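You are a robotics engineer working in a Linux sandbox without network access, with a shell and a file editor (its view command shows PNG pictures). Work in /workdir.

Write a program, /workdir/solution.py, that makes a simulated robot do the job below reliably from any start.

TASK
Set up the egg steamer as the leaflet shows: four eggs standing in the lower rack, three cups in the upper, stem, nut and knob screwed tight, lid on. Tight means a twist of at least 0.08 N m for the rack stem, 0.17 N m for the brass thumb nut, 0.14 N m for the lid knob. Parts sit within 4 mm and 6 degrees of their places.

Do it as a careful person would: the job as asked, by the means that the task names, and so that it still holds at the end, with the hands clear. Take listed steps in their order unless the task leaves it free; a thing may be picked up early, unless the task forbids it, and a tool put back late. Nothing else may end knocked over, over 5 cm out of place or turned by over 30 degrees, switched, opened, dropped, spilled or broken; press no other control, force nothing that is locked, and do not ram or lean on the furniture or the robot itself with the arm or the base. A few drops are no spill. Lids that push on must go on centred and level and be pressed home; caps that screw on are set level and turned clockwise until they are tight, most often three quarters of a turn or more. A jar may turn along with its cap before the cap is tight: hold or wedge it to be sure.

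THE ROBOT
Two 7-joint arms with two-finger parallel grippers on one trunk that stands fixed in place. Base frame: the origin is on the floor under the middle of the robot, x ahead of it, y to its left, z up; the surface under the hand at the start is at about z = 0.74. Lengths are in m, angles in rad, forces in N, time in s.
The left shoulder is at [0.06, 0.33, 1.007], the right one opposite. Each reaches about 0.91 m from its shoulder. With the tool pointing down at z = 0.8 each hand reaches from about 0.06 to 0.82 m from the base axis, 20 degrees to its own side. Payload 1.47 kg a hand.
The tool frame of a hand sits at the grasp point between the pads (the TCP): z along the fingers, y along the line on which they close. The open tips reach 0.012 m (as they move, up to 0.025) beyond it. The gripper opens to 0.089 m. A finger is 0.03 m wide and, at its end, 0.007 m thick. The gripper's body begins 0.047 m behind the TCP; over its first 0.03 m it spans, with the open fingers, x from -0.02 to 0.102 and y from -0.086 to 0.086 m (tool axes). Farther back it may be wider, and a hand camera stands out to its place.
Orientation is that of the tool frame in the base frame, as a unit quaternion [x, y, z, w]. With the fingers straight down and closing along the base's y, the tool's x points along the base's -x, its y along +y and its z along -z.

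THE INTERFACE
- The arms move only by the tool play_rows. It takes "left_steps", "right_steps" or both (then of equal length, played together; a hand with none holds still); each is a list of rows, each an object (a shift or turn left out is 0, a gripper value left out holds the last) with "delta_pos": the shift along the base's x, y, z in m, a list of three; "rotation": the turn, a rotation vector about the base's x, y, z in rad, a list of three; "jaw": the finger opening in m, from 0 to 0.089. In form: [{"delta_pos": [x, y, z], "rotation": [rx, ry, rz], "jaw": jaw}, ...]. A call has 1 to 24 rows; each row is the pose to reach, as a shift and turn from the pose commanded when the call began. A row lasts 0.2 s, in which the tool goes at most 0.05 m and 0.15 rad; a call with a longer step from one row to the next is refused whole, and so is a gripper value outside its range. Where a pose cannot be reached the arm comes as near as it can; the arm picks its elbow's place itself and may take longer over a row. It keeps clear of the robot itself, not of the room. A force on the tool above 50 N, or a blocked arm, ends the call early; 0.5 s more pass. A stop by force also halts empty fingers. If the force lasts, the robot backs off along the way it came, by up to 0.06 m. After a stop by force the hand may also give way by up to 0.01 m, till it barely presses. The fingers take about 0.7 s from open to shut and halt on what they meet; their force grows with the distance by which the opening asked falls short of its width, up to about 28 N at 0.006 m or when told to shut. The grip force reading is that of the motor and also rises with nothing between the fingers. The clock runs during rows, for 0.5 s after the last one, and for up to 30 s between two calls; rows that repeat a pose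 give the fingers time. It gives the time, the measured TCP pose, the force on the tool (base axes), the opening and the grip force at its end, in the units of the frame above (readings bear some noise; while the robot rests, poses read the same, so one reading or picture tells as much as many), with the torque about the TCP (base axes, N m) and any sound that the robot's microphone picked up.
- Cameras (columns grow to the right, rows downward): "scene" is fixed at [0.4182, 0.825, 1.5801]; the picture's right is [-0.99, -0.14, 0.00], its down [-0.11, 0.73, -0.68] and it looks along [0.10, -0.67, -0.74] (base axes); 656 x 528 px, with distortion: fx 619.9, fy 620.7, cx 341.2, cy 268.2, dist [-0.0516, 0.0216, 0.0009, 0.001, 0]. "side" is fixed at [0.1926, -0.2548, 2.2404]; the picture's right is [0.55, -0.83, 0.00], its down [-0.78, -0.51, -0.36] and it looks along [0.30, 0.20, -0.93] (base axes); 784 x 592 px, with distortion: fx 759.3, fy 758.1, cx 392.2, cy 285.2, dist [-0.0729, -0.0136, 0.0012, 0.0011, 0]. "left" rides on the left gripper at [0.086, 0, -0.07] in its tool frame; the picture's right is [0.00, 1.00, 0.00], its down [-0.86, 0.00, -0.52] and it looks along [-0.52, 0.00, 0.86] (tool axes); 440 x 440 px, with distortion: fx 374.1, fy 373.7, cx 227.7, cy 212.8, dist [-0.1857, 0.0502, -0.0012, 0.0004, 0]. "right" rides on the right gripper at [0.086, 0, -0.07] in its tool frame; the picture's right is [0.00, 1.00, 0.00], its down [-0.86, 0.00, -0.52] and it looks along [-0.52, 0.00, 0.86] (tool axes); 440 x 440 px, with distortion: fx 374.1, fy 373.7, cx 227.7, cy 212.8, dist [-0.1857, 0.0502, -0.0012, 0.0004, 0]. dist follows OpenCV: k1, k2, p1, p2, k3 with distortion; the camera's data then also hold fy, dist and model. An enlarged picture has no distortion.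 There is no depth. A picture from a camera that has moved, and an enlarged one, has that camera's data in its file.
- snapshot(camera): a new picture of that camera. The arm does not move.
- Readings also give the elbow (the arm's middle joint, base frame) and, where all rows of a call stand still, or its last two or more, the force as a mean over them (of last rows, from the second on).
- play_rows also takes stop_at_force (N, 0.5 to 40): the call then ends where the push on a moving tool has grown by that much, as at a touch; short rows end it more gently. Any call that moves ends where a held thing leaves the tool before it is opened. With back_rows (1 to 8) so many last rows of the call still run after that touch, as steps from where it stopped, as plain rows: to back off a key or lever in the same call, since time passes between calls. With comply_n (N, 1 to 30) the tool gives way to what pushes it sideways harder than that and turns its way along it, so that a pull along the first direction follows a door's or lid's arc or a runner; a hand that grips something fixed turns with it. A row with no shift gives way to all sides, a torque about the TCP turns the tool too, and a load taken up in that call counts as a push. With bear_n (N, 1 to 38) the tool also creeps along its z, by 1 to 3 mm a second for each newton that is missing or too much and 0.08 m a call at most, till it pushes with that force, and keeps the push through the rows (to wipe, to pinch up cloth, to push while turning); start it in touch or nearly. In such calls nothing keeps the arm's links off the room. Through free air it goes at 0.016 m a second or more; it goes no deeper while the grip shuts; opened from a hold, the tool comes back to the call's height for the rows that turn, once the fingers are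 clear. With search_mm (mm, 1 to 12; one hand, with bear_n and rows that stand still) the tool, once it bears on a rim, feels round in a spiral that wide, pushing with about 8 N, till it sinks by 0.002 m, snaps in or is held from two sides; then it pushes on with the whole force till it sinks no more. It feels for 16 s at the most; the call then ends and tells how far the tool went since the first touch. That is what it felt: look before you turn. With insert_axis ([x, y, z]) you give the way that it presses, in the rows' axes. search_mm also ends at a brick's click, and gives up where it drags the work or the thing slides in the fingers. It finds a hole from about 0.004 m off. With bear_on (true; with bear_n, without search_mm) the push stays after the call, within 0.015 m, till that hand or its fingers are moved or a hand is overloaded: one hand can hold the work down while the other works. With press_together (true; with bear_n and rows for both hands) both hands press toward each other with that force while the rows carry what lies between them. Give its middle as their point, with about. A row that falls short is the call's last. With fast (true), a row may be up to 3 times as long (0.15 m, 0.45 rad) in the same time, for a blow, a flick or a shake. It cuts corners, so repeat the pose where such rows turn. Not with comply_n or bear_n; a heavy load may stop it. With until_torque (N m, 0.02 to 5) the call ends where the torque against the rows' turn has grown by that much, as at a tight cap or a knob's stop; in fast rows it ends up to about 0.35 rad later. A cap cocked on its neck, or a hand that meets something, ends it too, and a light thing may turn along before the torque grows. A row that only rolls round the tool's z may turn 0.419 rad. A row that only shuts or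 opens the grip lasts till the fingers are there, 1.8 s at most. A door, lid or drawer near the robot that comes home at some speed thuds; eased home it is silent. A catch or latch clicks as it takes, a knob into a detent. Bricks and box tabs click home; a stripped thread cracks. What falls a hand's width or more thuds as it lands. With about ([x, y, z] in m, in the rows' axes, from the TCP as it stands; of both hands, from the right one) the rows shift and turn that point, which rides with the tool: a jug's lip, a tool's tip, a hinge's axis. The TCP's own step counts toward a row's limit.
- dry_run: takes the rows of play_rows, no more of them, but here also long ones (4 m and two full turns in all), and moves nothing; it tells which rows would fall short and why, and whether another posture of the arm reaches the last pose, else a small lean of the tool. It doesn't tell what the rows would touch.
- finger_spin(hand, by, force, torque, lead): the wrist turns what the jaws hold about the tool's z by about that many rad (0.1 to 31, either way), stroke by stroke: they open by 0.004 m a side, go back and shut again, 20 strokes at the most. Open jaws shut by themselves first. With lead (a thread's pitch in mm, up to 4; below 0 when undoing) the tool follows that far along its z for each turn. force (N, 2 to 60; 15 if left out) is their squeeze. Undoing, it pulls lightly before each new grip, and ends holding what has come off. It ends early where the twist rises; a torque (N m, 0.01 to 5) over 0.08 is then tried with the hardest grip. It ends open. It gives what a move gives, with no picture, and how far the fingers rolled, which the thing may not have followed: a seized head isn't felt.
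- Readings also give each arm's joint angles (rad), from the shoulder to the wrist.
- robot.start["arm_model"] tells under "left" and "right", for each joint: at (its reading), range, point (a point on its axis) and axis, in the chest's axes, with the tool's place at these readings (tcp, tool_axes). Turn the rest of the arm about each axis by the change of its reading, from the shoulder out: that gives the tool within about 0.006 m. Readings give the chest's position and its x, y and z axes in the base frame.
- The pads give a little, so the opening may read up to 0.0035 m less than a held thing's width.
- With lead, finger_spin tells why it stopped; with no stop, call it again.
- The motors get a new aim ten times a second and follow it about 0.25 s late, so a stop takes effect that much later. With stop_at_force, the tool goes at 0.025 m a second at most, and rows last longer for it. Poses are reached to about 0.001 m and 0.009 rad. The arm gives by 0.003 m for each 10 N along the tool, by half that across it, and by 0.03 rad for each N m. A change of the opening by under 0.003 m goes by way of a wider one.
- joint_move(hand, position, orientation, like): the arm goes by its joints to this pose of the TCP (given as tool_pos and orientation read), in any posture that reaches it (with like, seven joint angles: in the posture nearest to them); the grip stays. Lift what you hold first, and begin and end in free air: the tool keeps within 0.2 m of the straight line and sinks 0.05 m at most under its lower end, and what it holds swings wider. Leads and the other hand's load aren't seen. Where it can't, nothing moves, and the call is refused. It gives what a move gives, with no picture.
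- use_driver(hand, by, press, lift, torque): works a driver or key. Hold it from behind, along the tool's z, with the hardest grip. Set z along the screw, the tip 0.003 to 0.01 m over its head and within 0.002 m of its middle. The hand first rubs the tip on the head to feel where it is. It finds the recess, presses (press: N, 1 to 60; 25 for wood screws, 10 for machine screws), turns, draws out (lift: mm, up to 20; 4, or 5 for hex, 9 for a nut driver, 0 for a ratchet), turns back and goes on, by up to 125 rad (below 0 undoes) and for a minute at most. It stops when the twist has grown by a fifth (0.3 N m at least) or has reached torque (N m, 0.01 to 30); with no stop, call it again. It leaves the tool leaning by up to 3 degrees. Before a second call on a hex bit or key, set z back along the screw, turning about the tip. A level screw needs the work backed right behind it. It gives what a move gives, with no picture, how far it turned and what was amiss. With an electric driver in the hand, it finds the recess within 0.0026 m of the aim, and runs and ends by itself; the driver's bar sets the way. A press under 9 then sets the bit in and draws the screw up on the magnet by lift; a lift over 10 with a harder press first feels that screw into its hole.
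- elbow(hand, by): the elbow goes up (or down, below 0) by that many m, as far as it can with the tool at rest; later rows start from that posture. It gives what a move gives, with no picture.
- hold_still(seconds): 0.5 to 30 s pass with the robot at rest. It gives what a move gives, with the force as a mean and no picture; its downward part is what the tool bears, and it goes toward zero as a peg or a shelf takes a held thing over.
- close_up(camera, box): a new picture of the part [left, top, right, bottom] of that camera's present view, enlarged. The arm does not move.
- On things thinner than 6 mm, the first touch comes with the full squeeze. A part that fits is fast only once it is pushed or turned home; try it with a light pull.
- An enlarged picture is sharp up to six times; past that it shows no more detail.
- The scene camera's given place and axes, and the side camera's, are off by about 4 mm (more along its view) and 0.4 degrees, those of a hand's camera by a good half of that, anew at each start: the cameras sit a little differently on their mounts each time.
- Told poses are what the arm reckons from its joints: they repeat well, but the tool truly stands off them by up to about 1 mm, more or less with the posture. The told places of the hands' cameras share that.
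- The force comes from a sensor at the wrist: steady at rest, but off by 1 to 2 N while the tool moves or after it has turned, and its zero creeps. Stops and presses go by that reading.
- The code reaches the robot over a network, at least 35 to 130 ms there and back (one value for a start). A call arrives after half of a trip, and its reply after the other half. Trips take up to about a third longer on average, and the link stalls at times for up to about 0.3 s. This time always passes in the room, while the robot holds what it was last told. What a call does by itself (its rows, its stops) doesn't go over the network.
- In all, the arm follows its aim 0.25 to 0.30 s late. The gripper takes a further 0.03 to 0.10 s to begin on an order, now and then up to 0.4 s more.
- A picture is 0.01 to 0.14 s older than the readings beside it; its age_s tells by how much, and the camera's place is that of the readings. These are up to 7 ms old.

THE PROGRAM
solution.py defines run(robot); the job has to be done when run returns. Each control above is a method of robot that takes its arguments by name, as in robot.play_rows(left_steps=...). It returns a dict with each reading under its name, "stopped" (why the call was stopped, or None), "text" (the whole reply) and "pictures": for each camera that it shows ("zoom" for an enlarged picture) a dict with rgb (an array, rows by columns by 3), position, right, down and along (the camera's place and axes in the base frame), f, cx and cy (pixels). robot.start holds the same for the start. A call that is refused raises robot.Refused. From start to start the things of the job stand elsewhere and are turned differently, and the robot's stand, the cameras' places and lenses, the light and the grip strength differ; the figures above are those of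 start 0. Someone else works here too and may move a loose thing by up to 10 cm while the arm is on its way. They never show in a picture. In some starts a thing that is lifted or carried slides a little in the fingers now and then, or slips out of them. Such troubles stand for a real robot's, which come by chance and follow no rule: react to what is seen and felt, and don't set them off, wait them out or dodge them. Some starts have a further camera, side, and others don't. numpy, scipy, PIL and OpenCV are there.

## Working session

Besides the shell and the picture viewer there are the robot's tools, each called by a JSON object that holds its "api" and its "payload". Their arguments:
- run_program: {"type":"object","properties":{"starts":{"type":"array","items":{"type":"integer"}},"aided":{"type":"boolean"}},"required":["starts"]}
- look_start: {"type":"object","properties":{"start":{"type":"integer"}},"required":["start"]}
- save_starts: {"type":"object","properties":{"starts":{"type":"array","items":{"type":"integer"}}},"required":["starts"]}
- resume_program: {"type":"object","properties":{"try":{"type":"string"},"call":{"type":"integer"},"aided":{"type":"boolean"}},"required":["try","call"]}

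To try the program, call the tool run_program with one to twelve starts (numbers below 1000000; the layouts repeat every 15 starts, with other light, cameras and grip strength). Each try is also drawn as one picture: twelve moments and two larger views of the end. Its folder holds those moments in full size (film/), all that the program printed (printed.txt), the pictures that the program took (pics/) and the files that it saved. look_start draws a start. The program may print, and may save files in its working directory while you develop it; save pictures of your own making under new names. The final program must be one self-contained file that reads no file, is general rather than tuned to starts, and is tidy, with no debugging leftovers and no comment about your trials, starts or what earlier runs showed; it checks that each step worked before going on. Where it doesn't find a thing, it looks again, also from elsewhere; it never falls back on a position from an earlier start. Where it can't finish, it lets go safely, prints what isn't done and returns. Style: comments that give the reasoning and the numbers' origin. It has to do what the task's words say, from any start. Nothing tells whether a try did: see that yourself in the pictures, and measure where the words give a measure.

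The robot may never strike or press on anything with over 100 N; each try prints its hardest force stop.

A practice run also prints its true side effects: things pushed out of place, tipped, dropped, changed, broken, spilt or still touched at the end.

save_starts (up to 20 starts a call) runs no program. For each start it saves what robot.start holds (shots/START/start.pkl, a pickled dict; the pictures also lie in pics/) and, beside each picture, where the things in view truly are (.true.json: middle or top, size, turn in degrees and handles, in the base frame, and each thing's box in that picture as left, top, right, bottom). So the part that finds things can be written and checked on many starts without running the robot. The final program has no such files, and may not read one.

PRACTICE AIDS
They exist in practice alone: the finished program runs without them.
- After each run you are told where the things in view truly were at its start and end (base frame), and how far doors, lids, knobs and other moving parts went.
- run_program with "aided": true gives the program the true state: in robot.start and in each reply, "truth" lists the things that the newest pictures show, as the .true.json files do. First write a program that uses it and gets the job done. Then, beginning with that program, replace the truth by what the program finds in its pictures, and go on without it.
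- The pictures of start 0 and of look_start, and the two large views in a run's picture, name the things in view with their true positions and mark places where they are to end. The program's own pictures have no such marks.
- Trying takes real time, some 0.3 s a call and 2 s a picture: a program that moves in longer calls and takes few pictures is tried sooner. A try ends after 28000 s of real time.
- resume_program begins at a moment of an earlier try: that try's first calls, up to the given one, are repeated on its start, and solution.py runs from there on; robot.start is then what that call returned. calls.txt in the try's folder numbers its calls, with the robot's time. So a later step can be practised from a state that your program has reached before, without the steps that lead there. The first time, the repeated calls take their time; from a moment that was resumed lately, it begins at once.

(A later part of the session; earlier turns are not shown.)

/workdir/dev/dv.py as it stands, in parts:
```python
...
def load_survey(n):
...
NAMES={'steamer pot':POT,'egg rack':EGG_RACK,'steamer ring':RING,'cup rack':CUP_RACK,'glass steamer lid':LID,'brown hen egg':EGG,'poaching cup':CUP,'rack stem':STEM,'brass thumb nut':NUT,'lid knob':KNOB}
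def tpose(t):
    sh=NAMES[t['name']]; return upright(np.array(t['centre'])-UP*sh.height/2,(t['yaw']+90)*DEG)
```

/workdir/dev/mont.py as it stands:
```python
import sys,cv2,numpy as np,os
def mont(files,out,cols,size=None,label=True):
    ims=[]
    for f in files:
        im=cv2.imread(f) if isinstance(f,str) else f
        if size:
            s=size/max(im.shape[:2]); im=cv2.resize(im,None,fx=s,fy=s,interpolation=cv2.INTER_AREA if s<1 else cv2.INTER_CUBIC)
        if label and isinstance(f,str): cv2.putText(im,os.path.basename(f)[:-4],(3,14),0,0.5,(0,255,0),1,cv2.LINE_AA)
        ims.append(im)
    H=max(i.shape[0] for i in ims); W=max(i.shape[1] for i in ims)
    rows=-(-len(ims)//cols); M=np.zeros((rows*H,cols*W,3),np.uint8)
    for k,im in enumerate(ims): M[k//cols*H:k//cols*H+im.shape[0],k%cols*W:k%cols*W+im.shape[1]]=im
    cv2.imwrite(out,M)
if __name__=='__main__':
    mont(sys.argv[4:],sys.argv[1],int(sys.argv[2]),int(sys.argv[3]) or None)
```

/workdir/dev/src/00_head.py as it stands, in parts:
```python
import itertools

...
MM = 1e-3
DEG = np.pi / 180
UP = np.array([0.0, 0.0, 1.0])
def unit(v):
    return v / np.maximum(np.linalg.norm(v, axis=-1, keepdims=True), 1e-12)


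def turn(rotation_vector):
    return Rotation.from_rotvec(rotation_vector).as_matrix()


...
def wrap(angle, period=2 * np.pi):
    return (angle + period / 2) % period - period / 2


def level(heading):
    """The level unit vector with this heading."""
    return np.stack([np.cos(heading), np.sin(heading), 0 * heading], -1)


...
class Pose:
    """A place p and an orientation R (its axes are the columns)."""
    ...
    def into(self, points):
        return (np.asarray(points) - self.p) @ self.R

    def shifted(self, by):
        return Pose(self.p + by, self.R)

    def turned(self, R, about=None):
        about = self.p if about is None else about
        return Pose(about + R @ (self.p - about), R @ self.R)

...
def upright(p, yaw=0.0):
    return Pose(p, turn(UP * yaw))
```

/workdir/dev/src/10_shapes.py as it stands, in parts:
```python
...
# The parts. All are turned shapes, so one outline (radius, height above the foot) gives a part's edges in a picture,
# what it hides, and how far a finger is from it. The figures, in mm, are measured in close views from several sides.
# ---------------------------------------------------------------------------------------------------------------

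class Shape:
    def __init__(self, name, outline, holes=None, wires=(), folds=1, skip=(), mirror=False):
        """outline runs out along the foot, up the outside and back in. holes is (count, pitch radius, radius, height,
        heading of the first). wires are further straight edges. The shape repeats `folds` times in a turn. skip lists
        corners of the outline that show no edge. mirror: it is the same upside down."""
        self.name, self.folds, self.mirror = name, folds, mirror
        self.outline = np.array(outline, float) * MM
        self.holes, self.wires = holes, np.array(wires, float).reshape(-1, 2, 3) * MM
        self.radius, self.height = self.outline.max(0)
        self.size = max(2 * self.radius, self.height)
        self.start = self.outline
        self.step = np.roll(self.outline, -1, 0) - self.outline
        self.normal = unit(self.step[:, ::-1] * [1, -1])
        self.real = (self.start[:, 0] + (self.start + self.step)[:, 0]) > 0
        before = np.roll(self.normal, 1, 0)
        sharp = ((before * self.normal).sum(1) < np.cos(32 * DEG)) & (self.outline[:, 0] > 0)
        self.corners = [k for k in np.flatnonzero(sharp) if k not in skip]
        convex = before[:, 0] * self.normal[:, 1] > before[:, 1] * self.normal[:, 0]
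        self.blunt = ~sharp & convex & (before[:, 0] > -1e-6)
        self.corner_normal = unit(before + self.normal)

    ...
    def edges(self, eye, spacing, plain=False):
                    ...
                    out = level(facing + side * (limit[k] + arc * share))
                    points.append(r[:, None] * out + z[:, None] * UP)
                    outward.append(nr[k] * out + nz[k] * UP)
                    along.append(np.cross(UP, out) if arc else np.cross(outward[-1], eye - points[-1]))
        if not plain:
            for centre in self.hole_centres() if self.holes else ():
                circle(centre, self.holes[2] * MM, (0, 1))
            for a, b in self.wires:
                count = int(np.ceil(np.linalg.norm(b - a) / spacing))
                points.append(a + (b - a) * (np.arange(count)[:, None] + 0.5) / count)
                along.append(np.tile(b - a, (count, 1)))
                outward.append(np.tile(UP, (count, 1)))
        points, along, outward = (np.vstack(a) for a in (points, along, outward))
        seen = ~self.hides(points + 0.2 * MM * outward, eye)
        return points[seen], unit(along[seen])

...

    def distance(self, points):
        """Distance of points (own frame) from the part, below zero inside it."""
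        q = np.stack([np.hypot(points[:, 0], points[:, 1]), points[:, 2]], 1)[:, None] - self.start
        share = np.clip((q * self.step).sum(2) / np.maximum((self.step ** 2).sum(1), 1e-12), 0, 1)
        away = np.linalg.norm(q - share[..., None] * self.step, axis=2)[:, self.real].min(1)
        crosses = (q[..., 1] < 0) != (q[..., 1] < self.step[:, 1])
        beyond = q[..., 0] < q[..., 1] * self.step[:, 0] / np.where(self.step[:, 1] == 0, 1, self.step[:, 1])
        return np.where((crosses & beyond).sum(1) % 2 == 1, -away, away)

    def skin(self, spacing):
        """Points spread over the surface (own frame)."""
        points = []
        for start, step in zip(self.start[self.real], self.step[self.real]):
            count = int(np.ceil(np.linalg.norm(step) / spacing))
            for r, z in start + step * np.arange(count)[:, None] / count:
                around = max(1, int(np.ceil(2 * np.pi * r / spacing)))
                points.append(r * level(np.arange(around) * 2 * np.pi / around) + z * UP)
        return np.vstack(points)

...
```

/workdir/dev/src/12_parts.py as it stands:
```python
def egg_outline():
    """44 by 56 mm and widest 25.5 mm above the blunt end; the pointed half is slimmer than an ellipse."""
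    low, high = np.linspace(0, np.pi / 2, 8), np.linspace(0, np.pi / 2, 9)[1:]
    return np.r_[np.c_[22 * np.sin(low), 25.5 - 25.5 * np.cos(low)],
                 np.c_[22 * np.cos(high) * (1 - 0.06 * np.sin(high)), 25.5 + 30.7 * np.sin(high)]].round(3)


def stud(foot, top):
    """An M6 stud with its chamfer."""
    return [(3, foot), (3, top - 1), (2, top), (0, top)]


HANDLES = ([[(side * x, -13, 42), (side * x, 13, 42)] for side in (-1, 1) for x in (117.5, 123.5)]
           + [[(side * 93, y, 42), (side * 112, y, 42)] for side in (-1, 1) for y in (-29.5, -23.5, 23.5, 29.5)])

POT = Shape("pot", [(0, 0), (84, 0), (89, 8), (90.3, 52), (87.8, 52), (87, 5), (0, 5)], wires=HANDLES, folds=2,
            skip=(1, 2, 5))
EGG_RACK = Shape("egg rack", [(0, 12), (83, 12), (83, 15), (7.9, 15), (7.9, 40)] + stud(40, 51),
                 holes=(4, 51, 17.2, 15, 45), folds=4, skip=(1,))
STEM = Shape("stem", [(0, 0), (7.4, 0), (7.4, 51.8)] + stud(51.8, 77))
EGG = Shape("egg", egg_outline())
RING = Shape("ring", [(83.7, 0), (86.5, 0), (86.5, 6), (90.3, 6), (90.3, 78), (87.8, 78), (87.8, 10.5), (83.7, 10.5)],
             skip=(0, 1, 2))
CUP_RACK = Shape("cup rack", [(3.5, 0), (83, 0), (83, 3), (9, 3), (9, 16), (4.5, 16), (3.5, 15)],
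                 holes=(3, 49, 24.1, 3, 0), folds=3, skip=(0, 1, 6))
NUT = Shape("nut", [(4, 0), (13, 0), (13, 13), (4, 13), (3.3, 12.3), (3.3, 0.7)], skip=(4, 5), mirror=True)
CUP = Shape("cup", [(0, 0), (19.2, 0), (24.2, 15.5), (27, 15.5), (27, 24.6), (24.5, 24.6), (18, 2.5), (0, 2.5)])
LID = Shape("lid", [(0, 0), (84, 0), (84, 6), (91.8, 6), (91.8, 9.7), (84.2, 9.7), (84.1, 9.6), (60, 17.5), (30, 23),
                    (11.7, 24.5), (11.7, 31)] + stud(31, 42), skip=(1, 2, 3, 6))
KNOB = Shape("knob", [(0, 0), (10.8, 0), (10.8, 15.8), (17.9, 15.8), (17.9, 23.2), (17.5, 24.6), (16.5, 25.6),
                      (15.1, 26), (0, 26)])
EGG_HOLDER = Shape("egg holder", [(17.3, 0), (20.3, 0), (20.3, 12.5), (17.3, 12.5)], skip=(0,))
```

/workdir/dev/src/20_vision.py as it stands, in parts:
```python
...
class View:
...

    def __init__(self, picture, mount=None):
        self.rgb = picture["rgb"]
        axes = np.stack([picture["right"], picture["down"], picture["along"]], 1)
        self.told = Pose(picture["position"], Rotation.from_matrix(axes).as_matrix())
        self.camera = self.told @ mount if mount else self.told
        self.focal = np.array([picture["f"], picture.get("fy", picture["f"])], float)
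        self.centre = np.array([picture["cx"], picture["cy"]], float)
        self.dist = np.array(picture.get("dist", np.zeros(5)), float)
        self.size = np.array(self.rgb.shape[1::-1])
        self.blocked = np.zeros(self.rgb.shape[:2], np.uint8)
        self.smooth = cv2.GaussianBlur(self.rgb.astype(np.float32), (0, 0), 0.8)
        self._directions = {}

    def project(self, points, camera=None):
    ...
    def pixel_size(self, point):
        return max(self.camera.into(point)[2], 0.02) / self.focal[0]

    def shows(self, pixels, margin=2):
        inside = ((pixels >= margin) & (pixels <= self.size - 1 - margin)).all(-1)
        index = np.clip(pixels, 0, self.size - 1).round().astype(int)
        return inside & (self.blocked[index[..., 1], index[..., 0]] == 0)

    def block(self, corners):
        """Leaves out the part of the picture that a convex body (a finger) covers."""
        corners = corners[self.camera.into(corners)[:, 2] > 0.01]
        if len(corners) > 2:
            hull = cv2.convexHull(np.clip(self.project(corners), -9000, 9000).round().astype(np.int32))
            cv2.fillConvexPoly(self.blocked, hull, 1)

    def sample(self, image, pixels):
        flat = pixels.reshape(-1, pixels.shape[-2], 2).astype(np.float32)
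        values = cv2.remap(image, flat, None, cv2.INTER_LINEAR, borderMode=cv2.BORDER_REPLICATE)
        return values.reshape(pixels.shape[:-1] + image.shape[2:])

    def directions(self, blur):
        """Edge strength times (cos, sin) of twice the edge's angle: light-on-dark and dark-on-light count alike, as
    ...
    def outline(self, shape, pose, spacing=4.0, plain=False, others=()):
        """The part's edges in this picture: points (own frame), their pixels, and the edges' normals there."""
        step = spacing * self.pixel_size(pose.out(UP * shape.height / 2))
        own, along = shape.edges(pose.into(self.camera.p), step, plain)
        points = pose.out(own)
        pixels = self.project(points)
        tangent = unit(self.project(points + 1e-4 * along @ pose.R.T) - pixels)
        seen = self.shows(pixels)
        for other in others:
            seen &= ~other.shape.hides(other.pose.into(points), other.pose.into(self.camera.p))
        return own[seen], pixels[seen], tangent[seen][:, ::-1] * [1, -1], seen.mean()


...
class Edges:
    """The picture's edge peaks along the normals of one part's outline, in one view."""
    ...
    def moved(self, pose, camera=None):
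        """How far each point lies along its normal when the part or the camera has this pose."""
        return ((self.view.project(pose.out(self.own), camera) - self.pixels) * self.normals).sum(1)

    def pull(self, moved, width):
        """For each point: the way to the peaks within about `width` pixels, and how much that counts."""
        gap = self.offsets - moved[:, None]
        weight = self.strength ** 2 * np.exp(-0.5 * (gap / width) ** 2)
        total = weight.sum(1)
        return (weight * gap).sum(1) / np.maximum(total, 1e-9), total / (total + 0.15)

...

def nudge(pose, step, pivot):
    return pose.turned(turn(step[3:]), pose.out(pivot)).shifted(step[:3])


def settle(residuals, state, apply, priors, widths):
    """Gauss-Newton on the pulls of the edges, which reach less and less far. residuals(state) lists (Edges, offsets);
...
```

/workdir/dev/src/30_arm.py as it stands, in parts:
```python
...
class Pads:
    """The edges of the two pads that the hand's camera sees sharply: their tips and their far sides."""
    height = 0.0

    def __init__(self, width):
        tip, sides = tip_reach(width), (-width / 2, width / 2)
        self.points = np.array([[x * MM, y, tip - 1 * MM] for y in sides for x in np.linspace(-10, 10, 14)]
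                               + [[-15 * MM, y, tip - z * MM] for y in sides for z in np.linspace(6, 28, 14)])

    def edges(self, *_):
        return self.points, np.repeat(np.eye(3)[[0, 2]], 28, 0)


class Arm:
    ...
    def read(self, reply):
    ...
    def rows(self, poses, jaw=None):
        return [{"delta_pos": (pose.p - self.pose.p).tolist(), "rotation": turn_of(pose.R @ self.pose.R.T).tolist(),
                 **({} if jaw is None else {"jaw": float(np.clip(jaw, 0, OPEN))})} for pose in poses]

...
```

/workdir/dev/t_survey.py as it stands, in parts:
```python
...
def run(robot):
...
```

```bash
cd /workdir && python3 - <<'E'
f='dev/src/10_shapes.py'; s=open(f).read()
s=s.replace('''    def __init__(self, name, outline, holes=None, wires=(), folds=1, skip=(), mirror=False):
        """outline runs out along the foot, up the outside and back in. holes is (count, pitch radius, radius, height,
        heading of the first). wires are further straight edges. The shape repeats `folds` times in a turn. skip lists
        corners of the outline that show no edge. mirror: it is the same upside down."""
        self.name, self.folds, self.mirror = name, folds, mirror
''','''    def __init__(self, name, outline, holes=None, wires=(), folds=0, skip=(), tint=None, rests=(), grip=None):
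        """outline runs out along the foot, up the outside and back in. holes is (count, pitch radius, radius, height,
        heading of the first). wires are further straight edges. The shape repeats `folds` times in a turn (0: it is
        round). skip lists corners of the outline that show no edge. tint names its colour, and rests are the tilts in
        degrees at which it lies when it has fallen over."""
        self.name, self.folds, self.tint, self.rests, self.grip = name, folds, tint, np.array(rests) * DEG, grip
''')
s=s.replace('''        self.size = max(2 * self.radius, self.height)
''','''        self.middle = UP * self.height / 2
''')
s=s.replace('''                count = int(np.ceil(np.linalg.norm(b - a) / spacing))
                points.append(a + (b - a) * (np.arange(count)[:, None] + 0.5) / count)
                along.append(np.tile(b - a, (count, 1)))
                outward.append(np.tile(UP, (count, 1)))
''','''                points.append(dotted(a, b, spacing))
                along.append(np.tile(b - a, (len(points[-1]), 1)))
                outward.append(np.tile(UP, (len(points[-1]), 1)))
''')
a=s.index("    def distance(self, points):"); b=s.index("    def skin(self")
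s=s[:a]+s[b:]
a=s.index("    def skin(self")
s=s[:a]+'''    @functools.lru_cache(None)
    def skin(self, spacing):
        """Points spread over the surface (own frame)."""
        points = [dotted(a, b, spacing) for a, b in self.wires]
        for start, step in zip(self.start[self.real], self.step[self.real]):
            count = int(np.ceil(np.linalg.norm(step) / spacing))
            for r, z in start + step * np.arange(count)[:, None] / count:
                around = max(1, int(np.ceil(2 * np.pi * r / spacing)))
                points.append(r * level(np.arange(around) * 2 * np.pi / around) + z * UP)
        return np.vstack(points)

    def lowest(self, pose):
        """The height of the part's lowest point. The egg rack's legs are not in its outline, but its foot is theirs."""
        return pose.p[2] + min((self.outline @ [-np.sin(pose.tilt), np.cos(pose.tilt)]).min(), 0)


class Board:
    """A flat thing with straight edges: its corners, the edges that show, and a rim that stands round it."""
    folds, tint, rests, middle = 1, None, (), np.zeros(3)

    def __init__(self, name, corners, wires):
        self.name, self.corners, self.wires = name, np.array(corners, float) * MM, np.array(wires, float) * MM
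        self.radius = np.abs(self.corners[:, :2]).max()

    def edges(self, eye, spacing, plain=False):
        points = [dotted(a, b, 3 * spacing) for a, b in self.wires]
        return np.vstack(points), unit(np.repeat(self.wires[:, 1] - self.wires[:, 0], [len(p) for p in points], 0))

    def hides(self, points, eye):
        a, b, _, d = self.corners
        sight = eye - points
        share = ((a - points) @ np.cross(b - a, d - a)) / (sight @ np.cross(b - a, d - a) + 1e-12)
        on = (points + share[:, None] * sight - a) @ np.transpose([side / (side @ side) for side in (b - a, d - a)])
        return (share > 0.02) & (share < 1) & ((on > 0) & (on < 1)).all(1)

    @functools.lru_cache(None)
    def skin(self, spacing):
        a, b, _, d = self.corners
        sheet = dotted(a, b, spacing)[:, None] + dotted(0 * a, d - a, spacing)
        return np.vstack([sheet.reshape(-1, 3)] + [dotted(a, b, spacing) for a, b in self.wires])
'''
s=s.replace('''class Shape:
''','''def dotted(a, b, spacing):
    count = int(np.ceil(np.linalg.norm(b - a) / spacing))
    return a + (b - a) * (np.arange(count)[:, None] + 0.5) / count


class Shape:
''',1)
s=s.replace("# what it hides, and how far a finger is from it.","# what it hides, and the room that it takes.")
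open(f,'w').write(s)

f='dev/src/00_head.py'; s=open(f).read()
s=s.replace("import itertools","import functools\nimport itertools")
s+='''

def ramp(value, low, high):
    return np.clip((value - low) / (high - low), 0, 1)


def grid(*axes):
    """All combinations of the values, as rows."""
    return np.stack(np.meshgrid(*axes, indexing="ij"), -1).reshape(-1, len(axes))


def span(half, step):
    """Values from -half to half that include zero."""
    return np.arange(-round(half / step), round(half / step) + 1) * step
'''
open(f,'w').write(s)

f='dev/src/12_parts.py'; s=open(f).read()
a=s.index("POT = Shape")
s=s[:a]+'''POT = Shape("pot", [(0, 0), (84, 0), (89, 8), (90.3, 52), (87.8, 52), (87, 5), (0, 5)], wires=HANDLES, folds=2,
            skip=(1, 2, 5))
EGG_RACK = Shape("egg rack", [(0, 12), (83, 12), (83, 15), (7.9, 15), (7.9, 40)] + stud(40, 51),
                 holes=(4, 51, 17.2, 15, 45), folds=4, skip=(1,), grip=Grip(16, 30, (10, 7, 4, 1)))
STEM = Shape("stem", [(0, 0), (7.4, 0), (7.4, 51.8)] + stud(51.8, 77), rests=(90,), grip=Grip(14.8, 38, (14, 9, 5, 3)))
EGG = Shape("egg", egg_outline(), tint="brown", rests=(35, 65, 100), grip=Grip(44, 25.5, (13, 11, 8.5, 6), gentle=True))
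RING = Shape("ring", [(83.7, 0), (86.5, 0), (86.5, 6), (90.3, 6), (90.3, 78), (87.8, 78), (87.8, 10.5), (83.7, 10.5)],
             skip=(0, 1, 2), grip=Grip(2.5, 64, (15, 10), wall=89))
CUP_RACK = Shape("cup rack", [(3.5, 0), (83, 0), (83, 3), (9, 3), (9, 16), (4.5, 16), (3.5, 15)],
                 holes=(3, 49, 24.1, 3, 0), folds=3, skip=(0, 1, 6), grip=Grip(18, 11, (6, 4.5, 3, 1.5)))
NUT = Shape("nut", [(4, 0), (13, 0), (13, 13), (4, 13), (3.3, 12.3), (3.3, 0.7)], skip=(4, 5), tint="yellow",
            rests=(90,), grip=Grip(26, 8.5, (6.5, 5, 3.5, 2)))
CUP = Shape("cup", [(0, 0), (19.2, 0), (24.2, 15.5), (27, 15.5), (27, 24.6), (24.5, 24.6), (18, 2.5), (0, 2.5)],
            tint="yellow", rests=(63, 180), grip=Grip(54, 21.5, (10, 4, 3, 2, 1)))
LID = Shape("lid", [(0, 0), (84, 0), (84, 6), (91.8, 6), (91.8, 9.7), (84.2, 9.7), (84.1, 9.6), (60, 17.5), (30, 23),
                    (11.7, 24.5), (11.7, 31)] + stud(31, 42), skip=(1, 2, 3, 6), grip=Grip(23.4, 29, (3.5, 2.5, 1.5)))
KNOB = Shape("knob", [(0, 0), (10.8, 0), (10.8, 15.8), (17.9, 15.8), (17.9, 23.2), (17.5, 24.6), (16.5, 25.6),
                      (15.1, 26), (0, 26)], tint="black", rests=(66, 180), grip=Grip(35.8, 19.5, (11, 8, 6, 4)))

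# What stands about them: the rings on the egg tray, the peg that the stem stands on, the trays and the leaflet.
EGG_HOLDER = Shape("egg holder", [(17.3, 0), (20.3, 0), (20.3, 12.5), (17.3, 12.5)], skip=(0,))
PEG = Shape("peg", [(0, 0), (3, 0), (3, 11), (0, 11)])
TRAY_FLOOR = 4 * MM
TRAY = Board("tray", [(-163, -158, 4), (163, -158, 4), (163, 158, 4), (-163, 158, 4)],
             [[(x, -152, 10), (x, 152, 10)] for x in (-164, -161, 161, 164)]
             + [[(-157, y, 10), (157, y, 10)] for y in (-159, -156, 156, 159)])
LEAFLET = Board("leaflet", [(0, -212, 5), (0, 212, 5), (185, 212, 260), (185, -212, 260)],
                [[(0, -212, 5), (0, 212, 5)]] + [[(0, y, 5), (74, y, 107)] for y in (-212, 212)])
'''
s='''class Grip:
    """Where a part is held: across `width`, round the point `height` up its axis (or as far out as `wall`), which lies
    one of `depths` behind the fingertips; the deeper the better. gentle: it is not to be squeezed hard."""

    def __init__(self, width, height, depths, wall=0, gentle=False):
        self.width, self.height, self.depths, self.wall = width * MM, height * MM, np.array(depths) * MM, wall * MM
        self.gentle = gentle


'''+s
open(f,'w').write(s)

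f='dev/src/20_vision.py'; s=open(f).read()
s=s.replace('''    def __init__(self, picture, mount=None):''','''    def __init__(self, picture, wood=None):''')
s=s.replace('''        self.told = Pose(picture["position"], Rotation.from_matrix(axes).as_matrix())
        self.camera = self.told @ mount if mount else self.told
''','''        self.camera = self.told = Pose(picture["position"], Rotation.from_matrix(axes).as_matrix())
''')
s=s.replace('''        self._directions = {}
''','''        self._directions, self._tints = {}, None
        # Red over green and green over blue, as logarithms, hardly change between sun and shade.
        logs = np.log(self.smooth + 8)
        self.chroma, self.light = logs[..., :2] - logs[..., 1:], logs[..., 1]
        self.wood = self.wood_chroma() if wood is None else wood

    def wood_chroma(self):
        """The table's colour, which shows this camera's cast. It is about (0.23, 0.34), give or take 0.1."""
        alike = self.chroma[(np.abs(self.chroma - [0.25, 0.42]) < [0.2, 0.27]).all(2)]
        return np.median(alike, 0) if len(alike) > 5000 else np.array([0.23, 0.34])

    def tint(self, name):
        """How much each pixel has this colour, from 0 to 1. Against the table, eggs stand at (0.33, 0.30), cups and
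        brass at (0.1, 0.7), and all that is white, grey or black at (-0.21, -0.33)."""
        if self._tints is None:
            red, yellow = np.moveaxis(self.chroma - self.wood, 2, 0).astype(np.float32)
            grey = ramp(-red - yellow, 0.2, 0.35)
            darker = np.float32(np.median(self.light[self.blocked == 0])) - self.light
            self._tints = {"brown": ramp(red, 0.08, 0.18) * ramp(red - yellow, -0.3, -0.15),
                           "yellow": ramp(yellow - np.maximum(red, 0), 0.1, 0.25),
                           "grey": grey, "black": grey * ramp(darker, 0.3, 0.6)}
        return self._tints[name]
''')
s=s.replace("pose.out(UP * shape.height / 2))","pose.out(shape.middle))")
s=s.replace('''        seen = self.shows(pixels)
        for other in others:
            seen &= ~other.shape.hides(other.pose.into(points), other.pose.into(self.camera.p))
        return own[seen], pixels[seen], tangent[seen][:, ::-1] * [1, -1], seen.mean()
''','''        seen = self.sees(points, others)
        return own[seen], pixels[seen], tangent[seen][:, ::-1] * [1, -1], seen.mean() if len(seen) else 0.0

    def sees(self, points, others=()):
        seen = self.shows(self.project(points)) & (self.camera.into(points)[:, 2] > 0.02)
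        sight = unit(points - self.camera.p)
        for other in others:
            near = seen & (np.linalg.norm(np.cross(sight, other.middle - self.camera.p), axis=1)
                           < 1.5 * other.shape.radius + other.shape.middle[2])
            if near.any():
                seen[near] = ~other.shape.hides(other.pose.into(points[near]), other.pose.into(self.camera.p))
        return seen
''')
a=s.index("def nudge(")
s=s[:a]+'''def settle(residuals, state, apply, priors, widths, total=0.0):
    """Gauss-Newton on the pulls of the edges, which reach less and less far. residuals(state) lists (Edges, offsets);
    priors are the sizes that the steps are expected to have in all (zero holds one fixed), of which `total` is already
    made. Gives the state and the new total."""
    free, probes = np.flatnonzero(priors), 1e-5 * np.eye(len(priors))
    total = total + np.zeros(len(priors))
    for width in widths:
        now = residuals(state)
        gap, weight = (np.concatenate(a) for a in zip(*(edges.pull(moved, width) for edges, moved in now)))
        base = np.concatenate([moved for _, moved in now])
        slopes = np.stack([np.concatenate([moved for _, moved in residuals(apply(state, probes[k]))]) - base
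                           for k in free], 1) / 1e-5
        weighted = slopes * (weight / (2 * width ** 2))[:, None]  # halved: neighbouring points share their errors
        step = np.zeros(len(priors))
        step[free] = np.linalg.solve(weighted.T @ slopes + np.diag(priors[free] ** -2.0),
                                     weighted.T @ gap - total[free] / priors[free] ** 2)
        state, total = apply(state, step), total + step
    return state, total


class Thing:
    """A part somewhere. score tells how well the pictures bear that out, seen how much of its outline they show (1 is
    one whole outline)."""

    def __init__(self, shape, pose, score=0.0, seen=0.0):
        self.shape, self.pose, self.score, self.seen = shape, pose, score, seen

    @property
    def middle(self):
        return self.pose.out(self.shape.middle)

    def apart(self, other):
        return np.linalg.norm((self.middle - other.middle)[:2])


def showing(views, shape, pose):
    """The views whose field comes within the part's size of it."""
    middle = pose.out(shape.middle)
    return [view for view in views if view.camera.into(middle)[2] > 0.03 and
            (np.abs(view.project(middle) - view.size / 2) < view.size / 2 + shape.radius / view.pixel_size(middle)).all()]


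def judge(shape, pose, views, others=(), plain=False):
    """The share of the outline that lies on edges, lessened where the colour inside is wrong. Each view counts by how
    much of the outline it shows, and a tenth of an outline is added as unsupported, so that a scrap proves little."""
    support = seen = 0.0
    for view in showing(views, shape, pose):
        edges = Edges(view, shape, pose, 2, plain, others)
        if edges.count:
            share = edges.support(np.zeros(edges.count)).mean()
            if shape.tint:
                points = pose.out(shape.middle + 0.8 * (shape.skin(shape.radius / 3) - shape.middle))
                points = points[view.sees(points, others)]
                if len(points):
                    share *= 0.3 + 0.7 * view.sample(view.tint(shape.tint), view.project(points)[None]).mean()
            support, seen = support + share * edges.seen, seen + edges.seen
    return Thing(shape, pose, support / (seen + 0.1), seen)


def fit(shape, pose, views, priors, others=(), axes=np.eye(3), plain=False):
    """Moves the part onto its edges from a few pixels off. priors (mm and degrees) say how far it may be expected to
    shift along `axes` and to turn about them."""
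    priors, total = np.array(priors, float) * np.repeat([MM, DEG], 3), 0.0

    def apply(pose, step):
        return pose.turned(turn(axes @ step[3:]), pose.out(shape.middle)).shifted(axes @ step[:3])

    for reach, widths in ((7, (3, 2.5, 2)), (4, (1.5, 1.5, 1)), (3, (1, 1))):
        found = [Edges(view, shape, pose, reach, plain, others) for view in showing(views, shape, pose)]
        found = [edges for edges in found if edges.count]
        if found:
            pose, total = settle(lambda pose: [(edges, edges.moved(pose)) for edges in found], pose, apply, priors,
                                 widths, total)
    return judge(shape, pose, views, others, plain)


def match(shape, pose, shifts, views, step, others=(), plain=False):
    """For each shift of the pose, `step` apart: how well the pictures' edges run along the outline, roughly."""
    total, count = np.zeros(len(shifts)), np.zeros(len(shifts))
    for view in showing(views, shape, pose):
        own, _, normals, seen = view.outline(shape, pose, 5.0, plain, others)
        every = 1 + len(own) // 90
        if len(own):
            pixels = view.project(pose.out(own[::every]) + shifts[:, None])
            blur = float(np.clip(round(0.5 * step / view.pixel_size(pose.out(shape.middle)) + 0.4), 1, 6))
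            x, y = normals[::every].T
            along = (view.sample(view.directions(blur), pixels) * np.c_[x * x - y * y, 2 * x * y]).sum(2)
            shown = view.shows(pixels)
            total, count = total + seen * (along * shown).mean(1), count + seen * shown.mean(1)
    return total / (count + 0.3)


def best_match(shape, poses, shifts, views, step, others=(), plain=False, keep=1):
    """The `keep` poses that match best, each at its best shift."""
    scores = np.array([match(shape, pose, shifts, views, step, others, plain) for pose in poses])
    return [poses[k].shifted(shifts[scores[k].argmax()]) for k in np.argsort(-scores.max(1))[:keep]]
'''
open(f,'w').write(s)
E
cat > dev/src/25_scene.py <<'E'
# ---------------------------------------------------------------------------------------------------------------
# The table: what stands on it, and how high things reach over each spot.
# ---------------------------------------------------------------------------------------------------------------

TABLE = 0.74
AREA = np.array([[0.2, -0.78], [1.08, 0.78]])  # all that the arms can reach of the table
CELL = 1.5 * MM
MARGINS = np.array([1.5, 3, 4.5, 6, 9, 12, 16.5, 21]) * MM
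FOUND = 0.4  # parts score 0.5 to 0.9 where they are, and wood, trays and cloth up to 0.3
NEEDED = {POT: 1, EGG_RACK: 1, CUP_RACK: 1, RING: 1, LID: 1, CUP: 3, EGG: 4, NUT: 1, KNOB: 1, STEM: 1}


def cells(points):
    index = ((points[..., :2] - AREA[0]) / CELL).round().astype(int)
    index = np.clip(index, 0, ((AREA[1] - AREA[0]) / CELL).astype(int))
    return index[..., 0], index[..., 1]


def disc(radius):
    return cv2.getStructuringElement(cv2.MORPH_ELLIPSE, (2 * round(radius / CELL) + 1,) * 2)


class Relief:
    """The height of the highest thing over each spot, and the same with everything widened by each of MARGINS. What is
    above it can always leave straight upward."""

    def __init__(self, heights):
        self.heights = heights
        self.widened = np.array([cv2.dilate(heights, disc(margin)) for margin in MARGINS])

    def lack(self, points, margins):
        """How much the points must rise to be clear, each by its margin (an index into MARGINS)."""
        return (self.widened[(margins,) + cells(points)] - points[..., 2]).max(-1)


class Scene:
    def __init__(self):
        self.things = []
        self.clutter = np.zeros(((AREA[1] - AREA[0]) / CELL).astype(int) + 1, np.float32)
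        self.known = np.zeros(self.clutter.shape, bool)

    def all(self, shape):
        return [thing for thing in self.things if thing.shape is shape]

    def besides(self, *left_out):
        return [thing for thing in self.things if thing not in left_out]

    def floor(self, point):
        on_tray = any((np.abs(tray.pose.into(point)[:2]) < TRAY.corners[2, :2]).all() for tray in self.all(TRAY))
        return TABLE + TRAY_FLOOR * on_tray

    def resting(self, shape, point, tilt=0.0, heading=0.0):
        """The part with its middle over the point, tipped toward `heading`, lying on the table or a tray."""
        pose = Pose(np.zeros(3), turn(UP * heading) @ turn([0, tilt, 0]))
        pose = pose.shifted(np.r_[point[:2], 0] - pose.out(shape.middle))
        return pose if isinstance(shape, Board) and not pose.p.__setitem__(2, TABLE) else \
            pose.shifted(UP * (self.floor(pose.out(shape.middle)) - shape.lowest(pose)))

    def relief(self, without=(), clutter=1.0):
        heights = TABLE + clutter * self.clutter
        for thing in self.besides(*without):
            points = thing.pose.out(thing.shape.skin(0.8 * CELL))
            points = points[np.argsort(points[:, 2])]
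            index = cells(points)
            heights[index] = np.maximum(heights[index], points[:, 2])
        return Relief(heights.astype(np.float32))

    def peaks(self, shape, views, places, step, tilt=0.0, heading=0.0, count=4):
        """The places where the outline matches best. It is drawn anew for every 8 cm, as the perspective changes."""
        scores = np.full(len(places), -1.0)
        tiles = np.unique((places[:, :2] / 0.08).round(), axis=0, return_inverse=True)[1].ravel()
        for tile in range(tiles.max() + 1):
            these = np.flatnonzero(tiles == tile)
            centre = places[these].mean(0)
            scores[these] = match(shape, self.resting(shape, centre, tilt, heading), places[these] - centre, views, step,
                                  plain=True)
        found = []
        while len(found) < count and scores.max() > 0:
            found.append((scores.max(), self.resting(shape, places[scores.argmax()], tilt, heading)))
            scores[np.linalg.norm(places - places[scores.argmax()], axis=1) < max(0.02, 0.4 * shape.radius)] = -1
        return found

    def spots(self, shape, views, near, within, count):
        """Where the part may be: blobs of its colour, if it has one, and else where its outline matches."""
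        step = 2.5 * MM if shape.radius < 0.03 else 4.5 * MM if shape.radius < 0.1 else 9 * MM
        low, high = np.maximum(near[:2] - within, AREA[0]), np.minimum(near[:2] + within, AREA[1])
        places = grid(np.arange(low[0], high[0], step), np.arange(low[1], high[1], step), [0.0])
        if shape.tint:
            middles = places + UP * (TABLE + 0.7 * shape.height)
            tinted = np.zeros(len(places))
            for view in views:
                pixels = view.project(middles)
                index = np.clip(pixels, 0, view.size - 1).astype(int)
                blurred = cv2.GaussianBlur(view.tint(shape.tint) * (view.blocked == 0), (0, 0),
                                           0.5 * shape.radius / view.pixel_size(np.r_[near[:2], TABLE]))
                tinted = np.maximum(tinted, blurred[index[:, 1], index[:, 0]] * view.shows(pixels))
            places = places[tinted > 0.4]
        if not len(places):
            return []
        headings = span(9 * DEG, 3 * DEG) if isinstance(shape, Board) else [0.0]
        found = [peak for heading in headings for peak in self.peaks(shape, views, places, step, 0.0, heading, count)]
        return [pose for _, pose in sorted(found, key=lambda peak: -peak[0])[:count * min(len(headings), 2)]]

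    def locate(self, shape, pose, views, others=(), slack=6 * MM):
        """Fits a part that stands upright within `slack` of the pose."""
        if isinstance(shape, Board):
            return fit(shape, pose, views, (10, 10, 0, 0, 0, 3), others)
        step = max(slack / 5, 1.2 * MM)
        pose = best_match(shape, [pose], grid(span(slack, step), span(slack, step), [0.0]), views, step, others, True)[0]
        give = 2 if shape is EGG or shape is EGG_RACK else 0.5  # these may stand in a holder or on a tray's edge
        thing = fit(shape, pose, views, (4, 4, give, 0, 0, 0), others, plain=True)
        if shape.folds:
            turns = [thing.pose.turned(turn(UP * yaw)) for yaw in span(np.pi / shape.folds, 2.5 * DEG)]
            pose = best_match(shape, turns, np.zeros((1, 3)), views, 2.5 * MM, others)[0]
            tip = 1.0 if shape is EGG_RACK else 0.0
            thing = fit(shape, pose, views, (2, 2, give, tip, tip, 3), others)
        return thing

    def fallen(self, shape, point, views, others=(), slack=12 * MM):
        """Fits the part lying near the point in any of the ways that it can."""
        poses = [self.resting(shape, point, tilt, heading) for tilt in shape.rests
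                 for heading in (np.arange(16) * np.pi / 8 if tilt < 3 else [0.0])]
        step = max(slack / 8, 2 * MM)
        poses = best_match(shape, poses, grid(span(slack, step), span(slack, step), [0.0]), views, step, others, keep=5)
        return max((fit(shape, pose, views, (4, 4, 3, 15, 15, 15), others) for pose in poses), key=lambda t: t.score)

    def posed(self, shape, pose, views, others=(), slack=6 * MM):
        """The part as it stands or, if that fits the pictures clearly better, as it lies."""
        thing = self.locate(shape, pose, views, others, slack)
        if len(shape.rests) and thing.score < 0.8:
            lying = self.fallen(shape, thing.middle, views, others)
            if lying.score > thing.score + 0.06 and lying.pose.tilt > 12 * DEG:
                return lying
        return thing

    def crowded(self, thing, others):
        """Whether it would stand in something else."""
        return any(thing.apart(other) < 0.8 * (thing.shape.radius + other.shape.radius) for other in others
                   if isinstance(other.shape, Board) == isinstance(thing.shape, Board)
                   and (thing.shape, other.shape) != (EGG, EGG_HOLDER))

    def take_in(self, views, wanted):
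        """Finds the wanted numbers of things, those that fit best first, so that each explains away its likenesses."""
        middle, found = AREA.mean(0), []
        for shape, count in wanted.items():
            for pose in self.spots(shape, views, middle, 1.0, count + 2) if len(self.all(shape)) < count else ():
                if not self.crowded(Thing(shape, pose), self.things):
                    found.append(self.posed(shape, pose, views, self.things))
        for thing in sorted(found, key=lambda thing: -thing.score):
            if (thing.score > FOUND and len(self.all(thing.shape)) < wanted[thing.shape]
                    and not self.crowded(thing, self.things)):
                self.things.append(thing)
        return found

    def survey(self, views):
        found = self.take_in(views, {TRAY: 2, LEAFLET: 1})
        found += self.take_in(views, {shape: count for shape, count in NEEDED.items() if shape.radius > 0.05})
        for view, leaflet in itertools.product(views, self.all(LEAFLET)):
            view.block(leaflet.pose.out(LEAFLET.corners))  # it has pictures of the parts on it
        found += self.take_in(views, {shape: count for shape, count in NEEDED.items() if shape.radius < 0.05})
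        found += self.take_in(views, {EGG_HOLDER: 4})
        return found
E
sed -i '/^TABLE = 0.74$/d' dev/src/30_arm.py
python3 - <<'E'
f='/workdir/dev/src/25_scene.py'; s=open(f).read()
s=s.replace('''        pose = Pose(np.zeros(3), turn(UP * heading) @ turn([0, tilt, 0]))
''','''        if isinstance(shape, Board):
            return upright(np.r_[point[:2], TABLE], heading)
        pose = Pose(np.zeros(3), turn(UP * heading) @ turn([0, tilt, 0]))
''').replace('''        return pose if isinstance(shape, Board) and not pose.p.__setitem__(2, TABLE) else \\
            pose.shifted(''','''        return pose.shifted(''')
open(f,'w').write(s)
E
cat > dev/t_det.py <<'E'
exec(open('/workdir/dev/dv.py').read())
def check(n,verbose=False):
    arms,V,T=load_survey(n); S=Scene(); t0=time.time(); found=S.survey(V); dt=time.time()-t0
    out=[];errs=[]
    for t in T:
        if t['name'] not in NAMES: continue
        sh=NAMES[t['name']]; c=np.array(t['centre']); L=[x for x in S.all(sh) if np.linalg.norm(x.middle-c)<0.015]
        if not L: out.append(f"MISS {sh.name} {c}"); continue
        x=L[0]; e=(x.middle-c)*1e3; dy=np.degrees(wrap(x.pose.yaw-tpose(t).yaw,2*np.pi/sh.folds)) if sh.folds else 0; x.ok=True
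        errs.append((sh.name,x.score,*e,dy))
        if np.abs(e).max()>2.5 or abs(dy)>2 or abs(np.degrees(x.pose.tilt)-t['tilt'])>2 or t['tilt']>5 or x.score<0.5: out.append(f"{sh.name} s{x.score:.2f} e{e.round(1)} yaw{dy:.0f} tilt {np.degrees(x.pose.tilt):.0f}/{t['tilt']}")
    out+=[f"FALSE {x.shape.name} {x.middle} {x.score:.2f}" for x in S.things if x.shape in NEEDED and not hasattr(x,'ok')]
    rej=[x for x in found if not S.crowded(x,S.things) and x not in S.things]; w=max(rej,key=lambda x:x.score)
    print(n,f'{dt:.0f}s',' '.join(f'{x.shape.name[:5]}{x.score:.2f}' for x in S.things if x.shape not in NEEDED),f'| rej {w.shape.name} {w.score:.2f} |','; '.join(out),flush=True)
    return S,V,errs
if __name__=='__main__':
    E=[]
    for n in map(int,sys.argv[1:]):
        S,V,e=check(n); E+=e; pickle.dump([(x.shape.name,x.pose.p,x.pose.R,x.score) for x in S.things],open(f'/tmp/scene{n}.pkl','wb'))
    for k in sorted({e[0] for e in E}):
        a=np.array([e[1:] for e in E if e[0]==k]); print(k,'min',a[:,0].min().round(2),a.mean(0),a.std(0)[1:])
E
OMP_NUM_THREADS=1 python3 dev/t_det.py 30 25
```

```text
Traceback (most recent call last):
  File "/workdir/dev/t_det.py", line 19, in <module>
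    S,V,e=check(n); E+=e; pickle.dump([(x.shape.name,x.pose.p,x.pose.R,x.score) for x in S.things],open(f'/tmp/scene{n}.pkl','wb'))
          ~~~~~^^^
  File "/workdir/dev/t_det.py", line 3, in check
    arms,V,T=load_survey(n); S=Scene(); t0=time.time(); found=S.survey(V); dt=time.time()-t0
             ~~~~~~~~~~~^^^
  File "<string>", line 17, in load_survey
  File "/workdir/dev/src/30_arm.py", line 132, in calibrate
    edges = Edges(view, pads, view.tool, 30)
  File "/workdir/dev/src/20_vision.py", line 127, in __init__
    self.own, self.pixels, self.normals, self.seen = view.outline(shape, pose, 4.0, plain, others)
                                                     ~~~~~~~~~~~~^^^^^^^^^^^^^^^^^^^^^^^^^^^^^^^^^
  File "/workdir/dev/src/20_vision.py", line 98, in outline
    step = spacing * self.pixel_size(pose.out(shape.middle))
                                              ^^^^^^^^^^^^
AttributeError: 'Pads' object has no attribute 'middle'
```

```bash
cd /workdir && sed -i 's/^    height = 0.0$/    middle = np.zeros(3)/' dev/src/30_arm.py && OMP_NUM_THREADS=1 python3 dev/t_det.py 30 25
```

```text
30 65s leafl0.57 tray0.55 tray0.51 egg h0.63 egg h0.61 egg h0.61 | rej stem 0.44 | egg s0.47 e[0.5 0.6 1.2] yaw0 tilt 0/0; egg s0.45 e[-1.3  3.5 -0.3] yaw0 tilt 32/0; egg s0.47 e[0.8 0.5 1.8] yaw0 tilt 0/0; MISS stem [ 0.78 -0.35  0.78]; FALSE stem [0.84 0.11 0.74] 0.47
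25 73s leafl0.82 tray0.49 tray0.46 egg h0.65 egg h0.64 | rej leaflet 0.66 | egg s0.49 e[ 0.3 -1.2 -0.1] yaw0 tilt 0/0; MISS egg [ 0.47 -0.06  0.77]; cup s0.66 e[-1.   2.5  0. ] yaw0 tilt 0/0; MISS stem [ 0.77 -0.4   0.78]; MISS knob [ 0.83 -0.44  0.76]; FALSE stem [0.85 0.71 0.78] 0.46
cup min 0.58 [0.64 0.06 1.71 0.36 0.  ] [0.97 0.54 0.56 0.  ]
cup rack min 0.68 [ 0.68 -0.09  1.17 -0.15  0.08] [0.47 0.46 0.61 0.07]
egg min 0.45 [ 0.54 -0.05  0.63  0.37  0.  ] [0.69 1.33 0.92 0.  ]
egg rack min 0.69 [ 0.69 -0.06  0.06  0.2   0.38] [0.11 0.71 1.28 0.18]
knob min 0.77 [ 0.77 -0.49  1.87 -0.22  0.  ] [0. 0. 0. 0.]
lid min 0.58 [ 0.65 -0.64  1.23 -0.68  0.  ] [0.45 0.05 0.77 0.  ]
nut min 0.55 [ 0.61 -0.62  1.42  0.5   0.  ] [0.5  0.18 0.02 0.  ]
pot min 0.57 [ 0.58  0.09  1.28 -0.42 -0.24] [0.25 0.01 0.61 0.01]
ring min 0.62 [ 0.67 -0.69  1.33 -1.04  0.  ] [0.24 0.06 0.95 0.  ]
```

```bash
cd /workdir && cat > /tmp/v.py <<'E'
exec(open('/workdir/dev/dv.py').read())
ims=[]
for n in (16,19,23,25,27,28,30):
    arms,V,T=load_survey(n); S=Scene(); t=[t for t in T if t['name']=='rack stem'][0]; p=tpose(t); r=[]
    for v in showing(V,STEM,p):
        u=v.project(p.out(STEM.middle)).astype(int)
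        if not v.shows(u,10): continue
        th=S.locate(STEM,p.shifted(-UP*0.0),[v]); r.append(round(fit(STEM,p,[v],(3,3,.5,0,0,0)).score,2))
        ims.append(cv2.resize(cv2.getRectSubPix(v.rgb[:,:,::-1].copy(),(70,70),tuple(map(float,u))),None,fx=2,fy=2,interpolation=cv2.INTER_CUBIC))
    print(n,r)
mont(ims,'/tmp/a.png',12)
import cProfile,pstats
cProfile.run('S.survey(V)','/tmp/prof'); pstats.Stats('/tmp/prof').sort_stats('cumtime').print_stats(16)
E
OMP_NUM_THREADS=1 python3 /tmp/v.py | cut -c1-130 | grep -v '^$'
```

```text
16 [np.float64(0.47)]
19 [np.float64(0.35)]
23 [np.float64(0.31), np.float64(0.28)]
25 [np.float64(0.41)]
27 [np.float64(0.37), np.float64(0.49)]
28 [np.float64(0.42), np.float64(0.52)]
30 [np.float64(0.49), np.float64(0.45)]
Wed Dec 23 07:16:16 2026    /tmp/prof
         48233191 function calls (48210497 primitive calls) in 83.559 seconds
   Ordered by: cumulative time
   List reduced from 245 to 16 due to restriction <16>
   ncalls  tottime  percall  cumtime  percall filename:lineno(function)
        1    0.000    0.000   83.566   83.566 {built-in method builtins.exec}
        1    0.000    0.000   83.566   83.566 <string>:1(<module>)
        1    0.000    0.000   83.566   83.566 /workdir/dev/src/25_scene.py:156(survey)
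        4    0.003    0.001   83.565   20.891 /workdir/dev/src/25_scene.py:143(take_in)
     6423    3.436    0.001   67.330    0.010 /workdir/dev/src/20_vision.py:236(match)
       13    0.093    0.007   49.178    3.783 /workdir/dev/src/25_scene.py:84(spots)
       25    0.466    0.019   48.018    1.921 /workdir/dev/src/25_scene.py:69(peaks)
    36372    1.040    0.000   47.562    0.001 /workdir/dev/src/20_vision.py:96(outline)
       50    0.001    0.000   34.379    0.688 /workdir/dev/src/25_scene.py:128(posed)
    15050    5.056    0.000   28.762    0.002 /workdir/dev/src/10_shapes.py:39(edges)
       63    0.005    0.000   21.723    0.345 /workdir/dev/src/20_vision.py:252(best_match)
       18    0.001    0.000   19.093    1.061 /workdir/dev/src/25_scene.py:120(fallen)
       50    0.003    0.000   15.284    0.306 /workdir/dev/src/25_scene.py:105(locate)
   234132   10.146    0.000   15.135    0.000 /workdir/dev/src/20_vision.py:43(project)
      149    0.018    0.000   12.543    0.084 /workdir/dev/src/20_vision.py:219(fit)
```

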